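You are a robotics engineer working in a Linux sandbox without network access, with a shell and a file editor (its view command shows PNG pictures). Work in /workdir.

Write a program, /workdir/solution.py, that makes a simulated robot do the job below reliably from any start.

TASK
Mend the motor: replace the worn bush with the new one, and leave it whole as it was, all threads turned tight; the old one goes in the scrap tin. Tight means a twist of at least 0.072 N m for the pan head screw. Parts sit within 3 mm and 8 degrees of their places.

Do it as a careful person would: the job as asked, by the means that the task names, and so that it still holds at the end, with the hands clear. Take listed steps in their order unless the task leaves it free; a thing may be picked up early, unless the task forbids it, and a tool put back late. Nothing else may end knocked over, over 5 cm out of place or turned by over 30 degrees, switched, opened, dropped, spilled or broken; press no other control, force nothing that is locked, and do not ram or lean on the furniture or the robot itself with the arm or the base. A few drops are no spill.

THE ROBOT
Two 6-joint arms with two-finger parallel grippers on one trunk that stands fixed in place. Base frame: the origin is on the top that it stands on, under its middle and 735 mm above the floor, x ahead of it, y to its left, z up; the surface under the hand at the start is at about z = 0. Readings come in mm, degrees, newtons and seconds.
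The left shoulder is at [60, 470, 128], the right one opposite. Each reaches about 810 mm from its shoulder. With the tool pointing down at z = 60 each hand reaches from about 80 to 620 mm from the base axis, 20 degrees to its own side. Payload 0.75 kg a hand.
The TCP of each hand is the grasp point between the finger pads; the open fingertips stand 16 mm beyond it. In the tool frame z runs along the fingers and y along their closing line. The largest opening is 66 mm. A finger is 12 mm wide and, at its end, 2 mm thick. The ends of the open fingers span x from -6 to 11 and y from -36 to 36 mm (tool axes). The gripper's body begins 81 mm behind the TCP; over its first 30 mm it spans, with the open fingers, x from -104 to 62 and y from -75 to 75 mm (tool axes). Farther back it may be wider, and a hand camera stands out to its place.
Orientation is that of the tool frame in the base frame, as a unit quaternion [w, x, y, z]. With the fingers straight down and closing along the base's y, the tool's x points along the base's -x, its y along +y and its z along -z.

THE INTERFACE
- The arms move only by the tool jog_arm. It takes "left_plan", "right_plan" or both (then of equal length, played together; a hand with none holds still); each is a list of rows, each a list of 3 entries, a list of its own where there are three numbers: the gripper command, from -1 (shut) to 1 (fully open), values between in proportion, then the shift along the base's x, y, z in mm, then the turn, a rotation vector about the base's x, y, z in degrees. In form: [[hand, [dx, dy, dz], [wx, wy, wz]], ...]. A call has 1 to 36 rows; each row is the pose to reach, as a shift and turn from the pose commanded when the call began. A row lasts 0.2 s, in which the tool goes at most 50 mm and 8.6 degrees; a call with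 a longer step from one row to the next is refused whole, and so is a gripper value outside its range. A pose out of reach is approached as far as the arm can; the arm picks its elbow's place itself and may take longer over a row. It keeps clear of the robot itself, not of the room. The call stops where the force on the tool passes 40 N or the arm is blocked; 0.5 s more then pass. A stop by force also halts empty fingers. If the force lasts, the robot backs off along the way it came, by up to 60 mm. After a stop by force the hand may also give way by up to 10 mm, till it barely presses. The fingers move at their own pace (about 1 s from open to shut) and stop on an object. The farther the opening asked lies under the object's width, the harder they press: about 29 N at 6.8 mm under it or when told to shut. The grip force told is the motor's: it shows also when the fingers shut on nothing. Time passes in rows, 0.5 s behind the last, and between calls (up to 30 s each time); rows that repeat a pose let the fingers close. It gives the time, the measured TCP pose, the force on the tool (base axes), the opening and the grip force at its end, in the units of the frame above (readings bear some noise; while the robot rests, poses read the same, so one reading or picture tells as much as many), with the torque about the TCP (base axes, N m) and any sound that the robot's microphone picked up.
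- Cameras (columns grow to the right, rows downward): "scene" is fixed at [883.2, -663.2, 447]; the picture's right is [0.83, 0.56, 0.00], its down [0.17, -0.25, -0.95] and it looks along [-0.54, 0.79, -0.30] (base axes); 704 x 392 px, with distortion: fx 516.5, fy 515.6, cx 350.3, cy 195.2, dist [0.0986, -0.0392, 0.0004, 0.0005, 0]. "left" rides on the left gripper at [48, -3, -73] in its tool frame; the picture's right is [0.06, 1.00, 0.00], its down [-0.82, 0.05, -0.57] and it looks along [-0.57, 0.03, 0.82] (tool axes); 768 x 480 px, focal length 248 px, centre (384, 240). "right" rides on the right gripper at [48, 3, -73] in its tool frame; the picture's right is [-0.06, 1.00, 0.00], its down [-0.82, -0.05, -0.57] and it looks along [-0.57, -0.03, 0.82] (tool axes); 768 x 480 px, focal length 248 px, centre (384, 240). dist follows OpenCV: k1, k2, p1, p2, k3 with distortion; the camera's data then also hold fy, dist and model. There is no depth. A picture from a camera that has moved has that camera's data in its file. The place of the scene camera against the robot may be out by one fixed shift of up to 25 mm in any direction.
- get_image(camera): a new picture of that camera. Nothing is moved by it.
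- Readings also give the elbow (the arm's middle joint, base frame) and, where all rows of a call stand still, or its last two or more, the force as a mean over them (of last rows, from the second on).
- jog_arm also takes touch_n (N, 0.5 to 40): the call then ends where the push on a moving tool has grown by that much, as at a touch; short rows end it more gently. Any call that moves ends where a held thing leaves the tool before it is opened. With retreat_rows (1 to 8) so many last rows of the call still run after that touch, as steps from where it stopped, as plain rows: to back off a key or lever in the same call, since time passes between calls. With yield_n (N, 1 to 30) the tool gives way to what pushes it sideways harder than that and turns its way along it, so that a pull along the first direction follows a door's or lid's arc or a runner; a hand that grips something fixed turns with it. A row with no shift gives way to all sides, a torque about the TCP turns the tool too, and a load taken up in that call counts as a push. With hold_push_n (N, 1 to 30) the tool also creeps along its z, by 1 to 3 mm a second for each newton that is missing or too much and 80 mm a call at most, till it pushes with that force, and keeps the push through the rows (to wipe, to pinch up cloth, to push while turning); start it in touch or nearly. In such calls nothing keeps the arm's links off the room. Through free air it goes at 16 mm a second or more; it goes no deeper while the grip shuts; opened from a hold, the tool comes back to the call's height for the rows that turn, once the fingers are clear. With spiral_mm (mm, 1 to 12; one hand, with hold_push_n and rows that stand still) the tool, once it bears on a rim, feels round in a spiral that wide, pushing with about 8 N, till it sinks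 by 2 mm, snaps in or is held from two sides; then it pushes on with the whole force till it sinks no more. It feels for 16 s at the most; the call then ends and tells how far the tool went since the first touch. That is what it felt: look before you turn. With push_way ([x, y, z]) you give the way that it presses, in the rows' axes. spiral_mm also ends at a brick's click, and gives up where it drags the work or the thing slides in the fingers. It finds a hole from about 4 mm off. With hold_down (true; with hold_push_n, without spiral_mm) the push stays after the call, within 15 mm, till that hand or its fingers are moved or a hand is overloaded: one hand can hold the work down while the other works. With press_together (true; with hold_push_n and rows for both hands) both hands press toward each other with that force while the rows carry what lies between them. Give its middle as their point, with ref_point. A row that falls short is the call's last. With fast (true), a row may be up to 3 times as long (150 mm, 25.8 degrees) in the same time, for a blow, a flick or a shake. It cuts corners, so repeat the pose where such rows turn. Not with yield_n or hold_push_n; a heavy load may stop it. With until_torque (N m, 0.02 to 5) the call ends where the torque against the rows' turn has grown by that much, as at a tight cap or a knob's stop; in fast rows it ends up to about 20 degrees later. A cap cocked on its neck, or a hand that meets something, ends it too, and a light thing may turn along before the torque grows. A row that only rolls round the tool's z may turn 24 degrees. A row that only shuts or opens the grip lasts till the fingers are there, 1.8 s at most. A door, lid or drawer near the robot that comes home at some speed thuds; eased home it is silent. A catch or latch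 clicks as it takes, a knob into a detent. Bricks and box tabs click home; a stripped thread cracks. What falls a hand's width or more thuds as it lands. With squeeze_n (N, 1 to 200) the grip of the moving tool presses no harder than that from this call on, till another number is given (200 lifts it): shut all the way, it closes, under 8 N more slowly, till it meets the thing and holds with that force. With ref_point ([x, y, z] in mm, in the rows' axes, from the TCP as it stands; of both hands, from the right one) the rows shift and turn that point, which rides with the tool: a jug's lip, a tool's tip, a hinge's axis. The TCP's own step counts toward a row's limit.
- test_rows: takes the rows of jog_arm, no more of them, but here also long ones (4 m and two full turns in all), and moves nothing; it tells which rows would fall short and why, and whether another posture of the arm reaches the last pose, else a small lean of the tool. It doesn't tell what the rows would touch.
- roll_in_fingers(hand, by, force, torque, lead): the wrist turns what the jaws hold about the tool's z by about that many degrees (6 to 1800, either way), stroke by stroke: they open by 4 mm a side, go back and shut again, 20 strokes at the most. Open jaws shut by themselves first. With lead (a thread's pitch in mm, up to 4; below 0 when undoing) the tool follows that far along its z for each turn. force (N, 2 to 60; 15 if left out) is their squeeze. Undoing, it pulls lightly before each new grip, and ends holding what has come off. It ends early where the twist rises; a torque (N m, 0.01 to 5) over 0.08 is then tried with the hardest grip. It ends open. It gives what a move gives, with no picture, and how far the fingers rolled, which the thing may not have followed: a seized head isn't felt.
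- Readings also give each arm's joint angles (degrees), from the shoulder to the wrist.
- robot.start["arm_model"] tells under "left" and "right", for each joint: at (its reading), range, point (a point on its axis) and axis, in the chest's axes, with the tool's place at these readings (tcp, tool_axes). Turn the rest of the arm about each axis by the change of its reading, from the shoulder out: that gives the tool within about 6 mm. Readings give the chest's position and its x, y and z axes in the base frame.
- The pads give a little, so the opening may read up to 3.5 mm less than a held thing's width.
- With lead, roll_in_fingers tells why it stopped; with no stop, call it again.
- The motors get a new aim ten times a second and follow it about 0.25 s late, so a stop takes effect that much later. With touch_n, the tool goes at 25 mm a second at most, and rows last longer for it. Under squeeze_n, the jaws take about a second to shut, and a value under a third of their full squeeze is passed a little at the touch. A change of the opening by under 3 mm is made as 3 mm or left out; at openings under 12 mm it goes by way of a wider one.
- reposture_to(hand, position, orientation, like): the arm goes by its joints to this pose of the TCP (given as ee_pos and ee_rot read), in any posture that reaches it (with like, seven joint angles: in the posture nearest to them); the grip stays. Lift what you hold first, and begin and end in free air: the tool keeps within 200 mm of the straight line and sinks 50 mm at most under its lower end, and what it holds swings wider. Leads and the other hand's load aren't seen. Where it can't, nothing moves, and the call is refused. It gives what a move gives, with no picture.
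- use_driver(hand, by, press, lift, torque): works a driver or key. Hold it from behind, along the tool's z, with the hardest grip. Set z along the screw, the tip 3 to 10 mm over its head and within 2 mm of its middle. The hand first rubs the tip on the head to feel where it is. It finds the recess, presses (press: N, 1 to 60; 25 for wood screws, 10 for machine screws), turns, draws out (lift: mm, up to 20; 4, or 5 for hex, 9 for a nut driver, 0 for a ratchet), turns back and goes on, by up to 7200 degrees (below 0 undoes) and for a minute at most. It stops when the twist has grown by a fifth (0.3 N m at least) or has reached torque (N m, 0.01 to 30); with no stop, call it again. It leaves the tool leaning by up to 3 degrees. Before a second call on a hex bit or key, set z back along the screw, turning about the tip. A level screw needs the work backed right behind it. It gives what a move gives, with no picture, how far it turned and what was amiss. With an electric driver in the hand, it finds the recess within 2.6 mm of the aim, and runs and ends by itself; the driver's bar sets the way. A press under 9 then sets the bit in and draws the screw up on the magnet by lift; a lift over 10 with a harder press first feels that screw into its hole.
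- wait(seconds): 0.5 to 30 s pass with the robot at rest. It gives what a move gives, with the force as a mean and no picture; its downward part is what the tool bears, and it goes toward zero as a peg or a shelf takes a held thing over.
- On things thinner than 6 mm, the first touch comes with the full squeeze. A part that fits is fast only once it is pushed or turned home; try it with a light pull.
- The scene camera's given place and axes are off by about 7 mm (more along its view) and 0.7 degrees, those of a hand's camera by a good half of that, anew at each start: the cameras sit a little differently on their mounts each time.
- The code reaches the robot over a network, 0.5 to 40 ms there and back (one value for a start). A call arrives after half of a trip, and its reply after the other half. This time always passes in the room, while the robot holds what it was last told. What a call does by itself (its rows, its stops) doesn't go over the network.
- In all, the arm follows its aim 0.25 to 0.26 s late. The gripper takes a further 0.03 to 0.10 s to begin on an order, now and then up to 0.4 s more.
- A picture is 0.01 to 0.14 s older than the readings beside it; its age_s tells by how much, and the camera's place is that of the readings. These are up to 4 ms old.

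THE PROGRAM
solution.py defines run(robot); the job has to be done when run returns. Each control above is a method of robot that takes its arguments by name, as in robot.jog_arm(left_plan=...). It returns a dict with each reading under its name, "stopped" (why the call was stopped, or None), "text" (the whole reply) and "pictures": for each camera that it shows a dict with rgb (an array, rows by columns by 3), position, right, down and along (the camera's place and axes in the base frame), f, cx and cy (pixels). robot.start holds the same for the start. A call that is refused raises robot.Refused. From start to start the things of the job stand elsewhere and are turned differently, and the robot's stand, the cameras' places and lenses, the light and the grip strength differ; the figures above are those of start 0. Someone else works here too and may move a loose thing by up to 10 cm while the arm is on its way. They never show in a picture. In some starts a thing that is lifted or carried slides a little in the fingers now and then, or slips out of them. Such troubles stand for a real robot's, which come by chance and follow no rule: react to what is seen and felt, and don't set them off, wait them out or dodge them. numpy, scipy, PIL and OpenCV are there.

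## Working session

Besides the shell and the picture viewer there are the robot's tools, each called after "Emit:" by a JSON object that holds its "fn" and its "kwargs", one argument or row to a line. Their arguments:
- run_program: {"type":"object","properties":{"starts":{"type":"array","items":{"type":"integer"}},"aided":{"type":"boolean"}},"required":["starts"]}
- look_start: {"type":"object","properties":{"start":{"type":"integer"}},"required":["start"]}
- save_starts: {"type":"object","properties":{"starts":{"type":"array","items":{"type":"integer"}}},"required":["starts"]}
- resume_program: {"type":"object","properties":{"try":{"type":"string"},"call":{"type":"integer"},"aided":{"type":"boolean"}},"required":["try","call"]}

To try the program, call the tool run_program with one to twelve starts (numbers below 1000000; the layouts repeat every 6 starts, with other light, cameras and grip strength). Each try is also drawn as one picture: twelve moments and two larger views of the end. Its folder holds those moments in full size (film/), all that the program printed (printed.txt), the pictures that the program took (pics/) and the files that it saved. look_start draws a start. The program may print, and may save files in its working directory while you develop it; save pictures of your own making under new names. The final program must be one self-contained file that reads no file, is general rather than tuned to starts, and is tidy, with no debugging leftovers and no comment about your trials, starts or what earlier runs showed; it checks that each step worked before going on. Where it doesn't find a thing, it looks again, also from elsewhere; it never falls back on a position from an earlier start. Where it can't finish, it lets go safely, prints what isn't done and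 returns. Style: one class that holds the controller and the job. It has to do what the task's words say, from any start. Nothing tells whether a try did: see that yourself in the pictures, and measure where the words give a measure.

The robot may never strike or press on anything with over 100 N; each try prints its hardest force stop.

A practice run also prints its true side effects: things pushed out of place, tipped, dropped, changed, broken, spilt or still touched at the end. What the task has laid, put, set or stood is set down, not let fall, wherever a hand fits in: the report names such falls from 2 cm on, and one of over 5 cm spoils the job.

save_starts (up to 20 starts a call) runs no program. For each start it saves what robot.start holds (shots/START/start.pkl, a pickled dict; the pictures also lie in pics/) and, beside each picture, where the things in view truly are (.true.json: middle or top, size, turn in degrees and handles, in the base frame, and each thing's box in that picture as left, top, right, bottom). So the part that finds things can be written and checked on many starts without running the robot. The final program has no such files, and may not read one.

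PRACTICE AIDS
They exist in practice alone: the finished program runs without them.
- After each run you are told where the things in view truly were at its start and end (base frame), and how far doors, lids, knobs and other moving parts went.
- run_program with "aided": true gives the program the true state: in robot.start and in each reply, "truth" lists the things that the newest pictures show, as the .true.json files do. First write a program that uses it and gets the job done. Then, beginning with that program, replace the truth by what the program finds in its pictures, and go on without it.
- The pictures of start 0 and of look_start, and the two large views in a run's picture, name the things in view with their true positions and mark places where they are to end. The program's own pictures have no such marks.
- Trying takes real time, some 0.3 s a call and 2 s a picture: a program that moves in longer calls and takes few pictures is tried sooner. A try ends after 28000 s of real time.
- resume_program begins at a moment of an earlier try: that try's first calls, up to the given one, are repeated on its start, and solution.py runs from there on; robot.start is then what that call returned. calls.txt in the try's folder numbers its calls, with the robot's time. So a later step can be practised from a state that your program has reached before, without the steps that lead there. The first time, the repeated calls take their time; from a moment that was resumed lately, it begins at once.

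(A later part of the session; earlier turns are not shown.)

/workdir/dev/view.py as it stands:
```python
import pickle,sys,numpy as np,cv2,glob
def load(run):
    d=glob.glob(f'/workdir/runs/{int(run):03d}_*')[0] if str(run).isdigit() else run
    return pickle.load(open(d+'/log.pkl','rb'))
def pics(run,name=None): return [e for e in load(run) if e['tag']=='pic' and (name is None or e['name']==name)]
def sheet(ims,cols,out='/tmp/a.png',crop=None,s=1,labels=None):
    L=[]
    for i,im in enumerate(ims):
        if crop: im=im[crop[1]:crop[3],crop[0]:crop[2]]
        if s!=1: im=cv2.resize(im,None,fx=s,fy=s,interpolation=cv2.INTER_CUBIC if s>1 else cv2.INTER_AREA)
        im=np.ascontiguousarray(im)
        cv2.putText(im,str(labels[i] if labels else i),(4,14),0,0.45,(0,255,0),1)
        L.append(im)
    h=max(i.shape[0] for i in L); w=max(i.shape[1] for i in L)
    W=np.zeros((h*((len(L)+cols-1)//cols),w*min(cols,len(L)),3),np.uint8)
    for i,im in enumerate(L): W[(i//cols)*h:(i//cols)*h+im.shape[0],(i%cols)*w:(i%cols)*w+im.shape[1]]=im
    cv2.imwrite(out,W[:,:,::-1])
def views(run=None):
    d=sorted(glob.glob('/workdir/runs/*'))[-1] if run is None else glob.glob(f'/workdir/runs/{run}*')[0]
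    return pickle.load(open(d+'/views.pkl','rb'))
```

```bash
cd /workdir; for s in 3; do echo == $s; grep -v "] view\|settled\|] screw\|cap moved\|] posts\|pressing" runs/041_start$s/log.txt | sed -n '/CHECKPOINT cal/,/CHECKPOINT t45/p' | grep -v "TRUTH.*cap" | cut -c1-230 | cut -d']' -f2- ; done
```

```text
== 3
 CHECKPOINT cal call 69
 torque 0.04 False -99.43 0.19 7.8
 CHECKPOINT u225 call 114
 miss 0 top 2.5 [ 0.55 -2.38  4.56] 0.0 25.8
 miss 0 top 2.5 [ 0.63 -2.25  4.6 ] 0.0 25.5
 STOP stopped in row 7 (right hand): the torque grew by the amount asked; the commanded pose is now the measured one
 torque 0.04 True -51.78 0.83 7.4
 torque 0.04 False -53.47 1.53 7.4
 CHECKPOINT u45 call 204
 torque 0.04 False -99.54 0.44 7.4
 CHECKPOINT u315 call 249
 miss 0 top 2.5 [-2.47  0.63  4.63] 0.0 26.2
 torque 0.04 False -99.49 0.8 7.8
 miss 0 top 2.5 [-0.1   1.3   5.09] 5.4 0.1
 STOP stopped in row 16 (right hand): the held thing left the tool; the commanded pose is now the measured one
 CHECKPOINT u135 call 308
 cap in hand [-0.56  0.08  0.28] [ 0.25 -0.7   0.18] 33
 cap lift [-1.34  0.64 16.32] [-1.0, -1.5, 1.5] [1.0, 1.6, -1.1]
 CHECKPOINT capoff call 330
 STOP stopped in row 1 (right hand): the held thing left the tool; the commanded pose is now the measured one
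 took oil slinger [ 4.04  0.   18.03] [ 3.07 -0.26 18.34] 0.85 19.4 4.3
 set down oil slinger [-0.66  1.04  0.06] [-2.8, -1.1, 8.3]
 ring oil slinger [ 383.97 -195.43   12.  ] 0.63 0.98 [ 0.59 -0.12] -0.9
 CHECKPOINT off0 call 354
 TRUTH [('new bush', [480.0, 100.0, 22.0], 0), (' slinger', [372.0, -198.0, 16.0], 0), ('retainer', [429.0, -49.0, 95.0], 0), ('er motor', [414.0, -49.0, 87.0], 0)]
 took bush retainer [ 9.79  0.   31.09] [ 8.38 -0.22 31.52] 0.8 27.8 32.6
 set down bush retainer [ 0.57 -0.86 -0.17] [-5.9, -4.0, 13.8]
 ring bush retainer [ 393.57 -262.73   12.  ] 0.54 0.91 [0.02 0.04] -0.29
 CHECKPOINT off1 call 385
 TRUTH [('new bush', [480.0, 100.0, 22.0], 0), (' slinger', [372.0, -198.0, 16.0], 0), ('retainer', [380.0, -265.0, 27.0], 0), ('er motor', [414.0, -49.0, 87.0], 0)]
 took felt ring [ 5.04  0.   20.02] [ 4.17 -0.07 20.3 ] 0.73 20.0 4.4
 set down felt ring [ 0.77 -0.1  -1.39] [-1.1, 1.7, 5.5]
 ring felt ring [ 383.59 -327.29   12.  ] 0.58 0.98 [0.01 0.19] -0.61
 CHECKPOINT off2 call 410
 TRUTH [('new bush', [480.0, 100.0, 22.0], 0), ('elt ring', [370.0, -329.0, 16.0], 0), (' slinger', [372.0, -198.0, 16.0], 0), ('retainer', [380.0, -265.0, 27.0], 0), ('orn bush', [429.0, -49.0, 90.0], 0), ('er motor', [
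 took worn bush [ 6.98  0.   27.1 ] [ 6.07  0.15 27.41] 0.78 14.6 33.4
 set down worn bush [-0.72  0.21  0.5 ] [0.0, -2.1, 5.3]
 ring worn bush [343.02  48.89  12.  ] 0.61 0.8 [0.11 0.11] -0.77
 CHECKPOINT off3 call 438
 TRUTH [('new bush', [480.0, 100.0, 22.0], 0), ('orn bush', [336.0, 46.0, 22.0], 0), ('er motor', [414.0, -49.0, 87.0], 0)]
 tin? [395.54 254.37] [ 88. 110.] 9410.0
 ring worn bush [343.9   47.83  12.  ] 0.63 0.96 [0.09 0.07] -0.97
 took worn bush [ 7.99 -0.   27.64] [ 7.18  0.2  27.9 ] 0.87 14.7 32.6
 tin? [398.18 279.36] [54. 86.] 3634.0
 set down worn bush [ 1.28 -0.43 -0.83] [-1.2, 1.2, 6.7]
 ring worn bush [396.27 254.85  16.  ] 0.63 0.93 [0.18 0.05] -1.09
 ring new bush [487.41 104.05  12.  ] 0.61 0.93 [0.21 0.4 ] -0.62
 took new bush [ 7.84 -0.   28.27] [ 7.66  0.07 28.34] 0.82 14.7 33.3
 set down new bush [0.38 0.27 0.51] [-1.8, 3.0, 11.6]
 ring new bush [343.61  49.1   12.  ] 0.61 0.96 [0.19 0.4 ] -0.58
 CHECKPOINT swap call 497
 TRUTH [('new bush', [336.0, 47.0, 22.0], 0), ('elt ring', [370.0, -329.0, 16.0], 0), (' slinger', [372.0, -198.0, 16.0], 0), ('retainer', [380.0, -265.0, 27.0], 0), ('orn bush', [390.0, 252.0, 26.0], 0), ('er motor', [
 ring new bush [342.64  50.18  12.  ] 0.56 0.98 [0.19 0.38] -0.4
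 took new bush [ 6.44  0.   28.82] [ 5.37 -0.08 29.16] 0.91 14.7 32.7
 in hand new bush [0.09 0.03 0.  ] [-0.02 -0.18 -0.  ] [-0.32 -0.6  -0.01] 0.93
 SEATED new bush [-0.19  0.17  0.54] 0.69
 CHECKPOINT on0 call 530
 TRUTH [('new bush', [430.0, -49.0, 90.0], 0), ('elt ring', [370.0, -329.0, 16.0], 0), (' slinger', [372.0, -198.0, 16.0], 0), ('retainer', [380.0, -265.0, 27.0], 0), ('orn bush', [390.0, 252.0, 26.0], 0), ('er motor', 
 ring felt ring [ 383.94 -327.17   12.  ] 0.59 0.96 [-0.01  0.18] -0.57
 took felt ring [ 5.09  0.   18.98] [ 3.87  0.03 19.38] 0.87 20.2 3.3
 in hand felt ring [0.39 0.08 0.  ] [-0.07  0.05 -0.01] [-3.27 -0.24 -0.09] 0.89
 SEATED felt ring [-0.19 -0.09 -0.19] 0.82
 CHECKPOINT on1 call 567
 TRUTH [('new bush', [429.0, -50.0, 90.0], 0), ('elt ring', [429.0, -50.0, 104.0], 0), (' slinger', [372.0, -198.0, 16.0], 0), ('retainer', [380.0, -265.0, 27.0], 0), ('orn bush', [390.0, 252.0, 26.0], 0), ('er motor', 
 ring bush retainer [ 393.87 -262.28   12.  ] 0.55 0.95 [0.   0.03] -0.33
 took bush retainer [ 8.56  0.   28.2 ] [ 8.57 -0.08 28.2 ] 0.89 27.8 33.7
 in hand bush retainer [-0.07 -0.3  -0.  ] [ 0.07 -0.04  0.  ] [0.26 0.49 0.  ] 0.87
 SEATED bush retainer [-0.07 -0.01  2.85] 0.82
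 CHECKPOINT on2 call 606
 TRUTH [('new bush', [430.0, -50.0, 90.0], 0), ('elt ring', [430.0, -49.0, 104.0], 0), (' slinger', [372.0, -198.0, 16.0], 0), ('retainer', [430.0, -50.0, 96.0], 0), ('orn bush', [390.0, 252.0, 26.0], 0), ('er motor', [
 ring oil slinger [ 384.06 -195.51   12.  ] 0.63 0.98 [ 0.61 -0.12] -0.91
 took oil slinger [ 5.24  0.   18.46] [ 3.54 -0.02 19.05] 0.96 17.4 4.8
 in hand oil slinger [ 0.25  0.16 -0.  ] [ 0.06 -0.1  -0.01] [-1.38 -1.83 -0.04] 0.96
 SEATED oil slinger [-0.14  0.01  1.6 ] 0.89
 CHECKPOINT on3 call 640
 TRUTH [('new bush', [430.0, -50.0, 90.0], 0), ('elt ring', [430.0, -50.0, 104.0], 0), (' slinger', [429.0, -50.0, 115.0], 0), ('retainer', [430.0, -50.0, 96.0], 0), ('orn bush', [390.0, 252.0, 26.0], 0), ('er motor', [
 cap in hand [-0.45  0.14 -0.72] [-0.19 -0.45  0.13] 29
 cap in hand [ 0.61 -0.74 -0.98] [-1.21 -3.56  2.2 ] 29
 true heads [([428.0, -50.0, 125.0], 3), ([402.0, -25.0, 130.0], 3), ([404.0, -76.0, 131.0], 3), ([454.0, -74.0, 134.0], 3), ([453.0, -23.0, 132.0], 3)]
 heads [[0.7, 0.3], [1.0, 0.5], [1.6, 1.7], [-0.1, 0.3]] [0.82 0.98 0.47 0.75]
 pattern [0.59 0.36 0.19] [0.08 0.54 0.   0.54]
 peck from [ 0.3   0.01 13.  ]
 peck to [-1.34 -0.5   3.11]
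 true heads [([430.0, -50.0, 111.0], 3), ([403.0, -25.0, 117.0], 3), ([405.0, -76.0, 116.0], 3), ([456.0, -75.0, 119.0], 3), ([455.0, -24.0, 120.0], 3)]
 heads [[-0.0, 0.4], [-0.9, 0.5], [-0.5, 1.6], [1.3, 0.5]] [0.91 0.95 0.47 0.84]
 PECK 7.98
 cap in hand [ 0.59  0.34 -0.33] [ 1.51 -2.58  3.39] 30
 true heads [([434.0, -52.0, 126.0], 3), ([408.0, -28.0, 132.0], 3), ([411.0, -78.0, 131.0], 3), ([463.0, -76.0, 133.0], 3), ([458.0, -26.0, 134.0], 3)]
 heads [[1.0, -0.2], [-1.0, 0.1], [0.9, 0.9], [-0.2, -0.1]] [0.95 0.8  0.55 0.84]
 pattern [0.   0.02 1.13] [0.55 0.64 0.   0.47]
 peck from [-0.06 -0.15 13.04]
 peck to [-0.57 -1.77  4.13]
 true heads [([430.0, -50.0, 110.0], 0), ([403.0, -24.0, 120.0], 14), ([404.0, -75.0, 117.0], 0), ([459.0, -85.0, 125.0], 80), ([455.0, -25.0, 121.0], 26)]
 heads [[-0.2, -0.1], [-1.7, -1.6], [-0.7, -1.0], [-1.4, 0.6]] [0.98 0.73 0.55 0.73]
 PECK 6.52
 cap in hand [ 0.07  0.14 -0.1 ] [ 0.49 -0.48  0.41] 28
 true heads [([435.0, -51.0, 124.0], 1), ([408.0, -26.0, 130.0], 1), ([409.0, -79.0, 130.0], 1), ([465.0, -86.0, 139.0], 79), ([459.0, -26.0, 131.0], 1)]
 heads [[-0.5, -1.2], [-1.3, 1.3], [-1.5, 1.2], [-0.5, 0.7]] [0.91 0.64 0.45 0.65]
 pattern [-0.6   0.23  0.87] [1.1  0.73 0.   1.01]
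 peck from [-1.48 -2.51 11.29]
 peck to [-2.64 -1.   14.17]
 true heads [([430.0, -50.0, 110.0], 0), ([403.0, -24.0, 117.0], 0), ([404.0, -75.0, 120.0], 19), ([459.0, -85.0, 125.0], 80), ([455.0, -24.0, 117.0], 0)]
 heads [[-0.8, 1.7], [-0.7, -0.2], [-1.7, -0.3], [1.1, 0.4]] [0.78 0.96 0.47 0.82]
 PECK 6.48
 cap in hand [ 0.02 -0.02  0.03] [-0.06 -0.04  0.17] 27
 true heads [([430.0, -50.0, 124.0], 0), ([404.0, -24.0, 131.0], 0), ([405.0, -75.0, 131.0], 0), ([459.0, -84.0, 139.0], 80), ([455.0, -24.0, 131.0], 0)]
 heads [[0.6, -0.8], [0.2, 0.1], [1.2, -0.0], [-0.3, 0.7]] [0.85 0.96 0.64 0.82]
 pattern [0.34 0.17 0.6 ] [0.74 0.34 0.75 0.92]
 peck from [ 0.14 -0.12 14.87]
 peck to [-0.6   1.35  7.09]
 true heads [([429.0, -49.0, 110.0], 0), ([404.0, -24.0, 117.0], 0), ([404.0, -76.0, 117.0], 0), ([459.0, -84.0, 125.0], 80), ([455.0, -24.0, 116.0], 0)]
 heads [[0.2, -0.9], [-0.4, 0.0], [0.5, -0.3], [-1.0, 0.4]] [0.84 1.   0.64 0.85]
 PECK 6.41
 CHECKPOINT capon call 752
 STOP stopped in row 18 (right hand): the held thing left the tool; the commanded pose is now the measured one
 miss 1080 top 4.6 [0.62 0.84 6.75] 4.6 0.1
 miss 1620 top 3.8 [-0.38  0.03  5.17] 5.4 0.1
 miss 2070 top 3.0 [-0.76  0.63  5.83] 6.2 0.0
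 STOP stopped in row 9 (right hand): the torque grew by the amount asked; the commanded pose is now the measured one
 torque 0.07 True 56.88 1.04 7.5
 STOP stopped in row 3 (right hand): the torque grew by the amount asked; the commanded pose is now the measured one
 torque 0.07 True 9.76 0.89 7.4
 CHECKPOINT t225 call 814
 miss 2024 top 3.0 [-3.59  0.12  4.19] 6.1 0.1
 STOP stopped in row 8 (right hand): the held thing left the tool; the commanded pose is now the measured one
 STOP stopped in row 7 (right hand): the torque grew by the amount asked; the commanded pose is now the measured one
 torque 0.07 True 41.91 1.27 7.4
 torque 0.07 False 53.6 1.04 7.4
 torque 0.07 False 53.51 1.22 7.4
 STOP stopped in row 3 (right hand): the torque grew by the amount asked; the commanded pose is now the measured one
 torque 0.07 True 12.63 1.04 7.4
 CHECKPOINT t45 call 904
```

```bash
cd /workdir; python3 - <<'EOF'
import sys; sys.path.insert(0,'dev')
from view import *
V=views('041_start3')
W=[v for v in V if 640<v['n']<752]
for v in W: print(v['id'],v['n'],end='; ')
sheet([W[i]['rgb'] for i in (2,3,5,-1)],2,'/tmp/a.png',crop=(184,0,584,400),s=1.5)
import pickle
np.set_printoptions(precision=2,suppress=True,linewidth=200)
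rec,chain=pickle.load(open('/workdir/runs/041_start3/rec.pkl','rb'))
print()
for r in rec:
    if 660<=r['n']<=700: print(r['n'],len(r['aims']),'lead',r['aims'][-1]-r['q'],'dq',r['q']-r['q0'],r['F'])
EOF
```

```text
64 645; 65 651; 66 661; 67 666; 68 668; 69 692; 70 696; 71 698; 72 706; 73 710; 74 712; 75 731; 76 735; 77 737; 78 749; 
662 11 lead [-0.04 -1.53 -1.07 -0.08 -0.18 -0.65] dq [ -0.02  -6.89 -22.36   0.53  29.25  -0.1 ] [0.8, 0.3, -2.8]
663 14 lead [ 0.35 -0.48 -1.21 -0.08  0.21 -0.06] dq [ 24.12  24.31 -36.56  -1.52  12.86   3.01] [-5.2, -3.9, -3.8]
664 10 lead [ 0.12 -1.8  -0.24  0.26 -0.09  0.15] dq [  0.29  -3.45  19.61   0.42 -16.74   0.89] [3.7, 4.2, 0.8]
669 3 lead [-0.33 -0.4  -1.51  0.42  0.38  0.48] dq [-1.18  1.99 -1.9   2.93  1.81  1.01] [-4.5, -4.1, -1.9]
670 2 lead [ 0.19 -1.27 -0.5  -0.05 -0.12 -0.07] dq [-0.2  -0.26 -0.06  0.01  0.01  0.21] [0.0, 0.6, -0.6]
671 2 lead [-0.02 -1.31 -0.63  0.    0.2   0.03] dq [ 0.24  0.05  0.16 -0.05 -0.31  0.02] [1.7, 2.2, -0.9]
672 2 lead [-0.   -0.97 -0.85 -0.06  0.19  0.09] dq [-0.03 -0.41  0.39  0.02 -0.29 -0.05] [2.1, 3.1, -0.3]
673 2 lead [-0.01 -1.43 -0.43 -0.07 -0.44  0.01] dq [-0.02  0.34 -0.04  0.02  0.33  0.04] [-0.9, -0.9, -1.6]
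674 2 lead [-0.03 -1.3  -0.57 -0.03 -0.21  0.07] dq [-0.    0.01 -0.19 -0.02  0.1  -0.02] [0.8, 0.6, -0.8]
675 2 lead [-0.06 -1.3  -0.66  0.03 -0.07  0.05] dq [ 0.01 -0.   -0.03 -0.08 -0.04 -0.01] [2.0, 1.4, 0.2]
676 2 lead [-0.04 -1.25 -0.85  0.07  0.27  0.05] dq [-0.01 -0.05  0.18 -0.12 -0.38 -0.  ] [3.0, 3.0, 0.3]
677 3 lead [-0.3  -0.67 -0.4   0.13  0.02 -0.24] dq [-0.11  0.54  0.82  0.53 -0.49 -0.16] [-0.4, 1.6, -0.2]
678 2 lead [ 0.03 -1.43 -0.84 -0.04 -0.14  0.09] dq [-0.11 -0.23  0.21 -0.01 -0.29 -0.04] [0.8, 0.7, -2.1]
679 2 lead [-0.02 -1.3  -1.1   0.08  0.09  0.03] dq [ 0.07 -0.27  0.46 -0.13 -0.46  0.01] [1.3, 1.6, -4.0]
680 2 lead [-0.   -1.52 -0.64  0.02 -0.34  0.03] dq [ 0.03 -0.01  0.01 -0.06  0.01  0.01] [-1.0, 0.2, -4.5]
681 2 lead [ 0.01 -1.45 -0.91 -0.04 -0.09  0.05] dq [ 0.01 -0.14  0.27 -0.01 -0.34 -0.  ] [-0.1, 1.3, -4.5]
682 2 lead [ 0.01 -1.55 -1.07 -0.15  0.4   0.04] dq [-0.02 -0.06  0.43  0.1  -0.76  0.01] [2.6, 3.4, -0.6]
683 2 lead [-0.04 -1.65 -0.68  0.08  0.05  0.03] dq [ 0.04 -0.15  0.04 -0.13 -0.09  0.02] [3.3, 3.3, -1.0]
684 2 lead [-0.11 -1.64 -0.82  0.12 -0.02  0.05] dq [ 0.11 -0.08  0.18 -0.17 -0.01 -0.  ] [1.2, 3.5, -0.7]
685 2 lead [-0.05 -1.75 -0.72 -0.04 -0.04 -0.19] dq [ 0.01 -0.06  0.08 -0.01  0.    0.29] [2.2, 2.5, -2.2]
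686 2 lead [-0.07 -1.77 -0.74 -0.03 -0.09 -0.11] dq [ 0.01 -0.06  0.11 -0.01 -0.12  0.09] [4.2, 3.8, -0.3]
687 2 lead [-0.08 -1.87 -0.63 -0.05 -0.14 -0.09] dq [-0.   -0.01 -0.    0.   -0.08  0.  ] [1.5, 1.3, -2.0]
688 2 lead [-0.15 -1.8  -0.84 -0.06  0.31 -0.1 ] dq [ 0.05 -0.15  0.2   0.01 -0.39 -0.01] [2.8, 3.5, 0.0]
689 2 lead [-0.18 -1.73 -0.88 -0.06  0.1  -0.13] dq [-0.   -0.17  0.25  0.02 -0.18 -0.  ] [2.6, 3.7, -2.6]
690 2 lead [-0.2  -1.55 -0.78  0.07 -0.03 -0.16] dq [-0.01 -0.31  0.14 -0.12 -0.04  0.  ] [4.0, 3.5, -0.7]
693 10 lead [ 0.14 -1.93 -0.16  0.14 -0.27  0.04] dq [-0.16  0.57 -2.73  0.65  2.98 -0.47] [4.6, 5.4, 0.4]
694 2 lead [-0.38 -0.37 -1.07  0.15 -0.29 -0.13] dq [-0.26  0.93 -2.88 -0.68  2.62  0.09] [-3.9, -3.8, -2.1]
699 3 lead [ 0.25 -0.12 -1.8   0.29  0.31  0.41] dq [ 0.3   2.27 -3.21  0.27  3.6   4.5 ] [-4.8, -4.0, -2.3]
700 2 lead [-0.12 -1.65 -0.98 -0.08  0.22 -0.02] dq [-0.02  0.21  0.22  0.03 -0.3  -0.01] [4.0, 4.3, 0.7]
```

View /tmp/a.png

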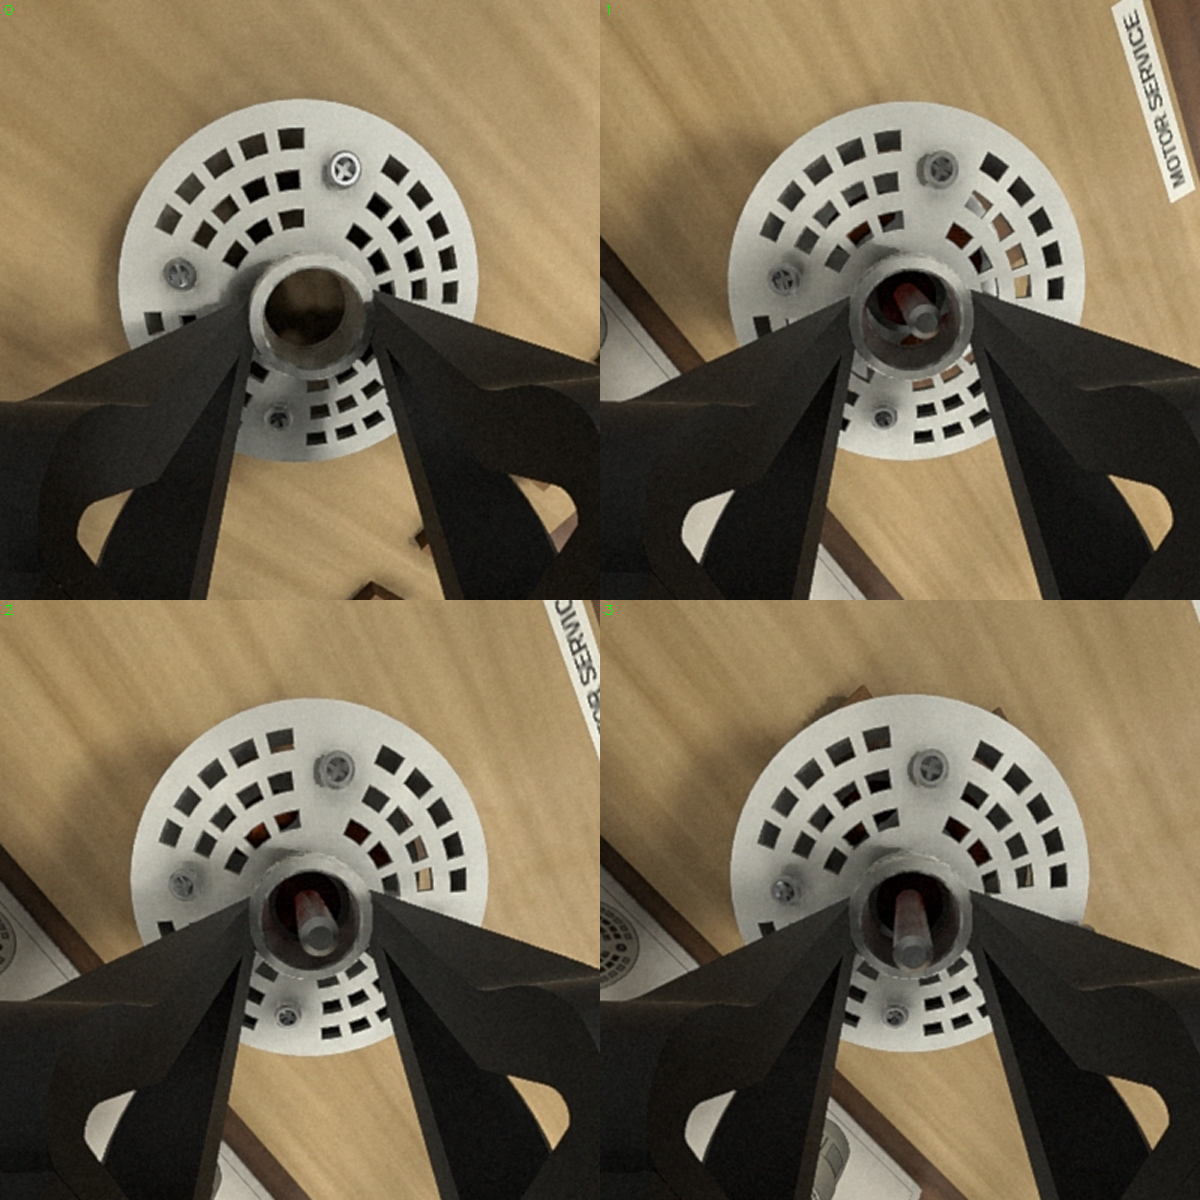

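```bash
cd /workdir; wc -l dev/*.py; ls runs | tail -20
```

```text
     9 dev/an1.py
    18 dev/an10.py
    21 dev/an11.py
    11 dev/an12.py
    29 dev/an13.py
    17 dev/an14.py
    35 dev/an15.py
    58 dev/an2.py
    28 dev/an3.py
    16 dev/an4.py
    52 dev/an5.py
    28 dev/an6.py
     7 dev/an7.py
    17 dev/an8.py
    23 dev/an9.py
    25 dev/base0.py
    39 dev/base1.py
  1103 dev/core.py
   565 dev/core_v1.py
   835 dev/core_v2.py
    49 dev/devtools.py
    24 dev/exp1.py
    16 dev/exp10.py
     9 dev/exp11.py
    22 dev/exp12.py
    31 dev/exp13.py
    30 dev/exp14.py
    19 dev/exp15.py
    46 dev/exp16.py
    20 dev/exp17.py
    30 dev/exp18.py
    40 dev/exp19.py
    23 dev/exp2.py
    25 dev/exp20.py
    29 dev/exp21.py
    17 dev/exp22.py
    22 dev/exp3.py
    23 dev/exp4.py
    17 dev/exp5.py
    23 dev/exp6.py
    19 dev/exp7.py
    16 dev/exp8.py
    37 dev/exp9.py
    21 dev/full.py
    35 dev/kin.py
    20 dev/view.py
    64 dev/vis.py
  3663 total
034_start3
034_start4
034_start5
034_start6
034_start7
034_start8
034_start9
035_start3
036_start3
037_start1
037_start10
037_start3
037_start8
038_start3
039_start3
040_start3
041_start1
041_start10
041_start3
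041_start8
```

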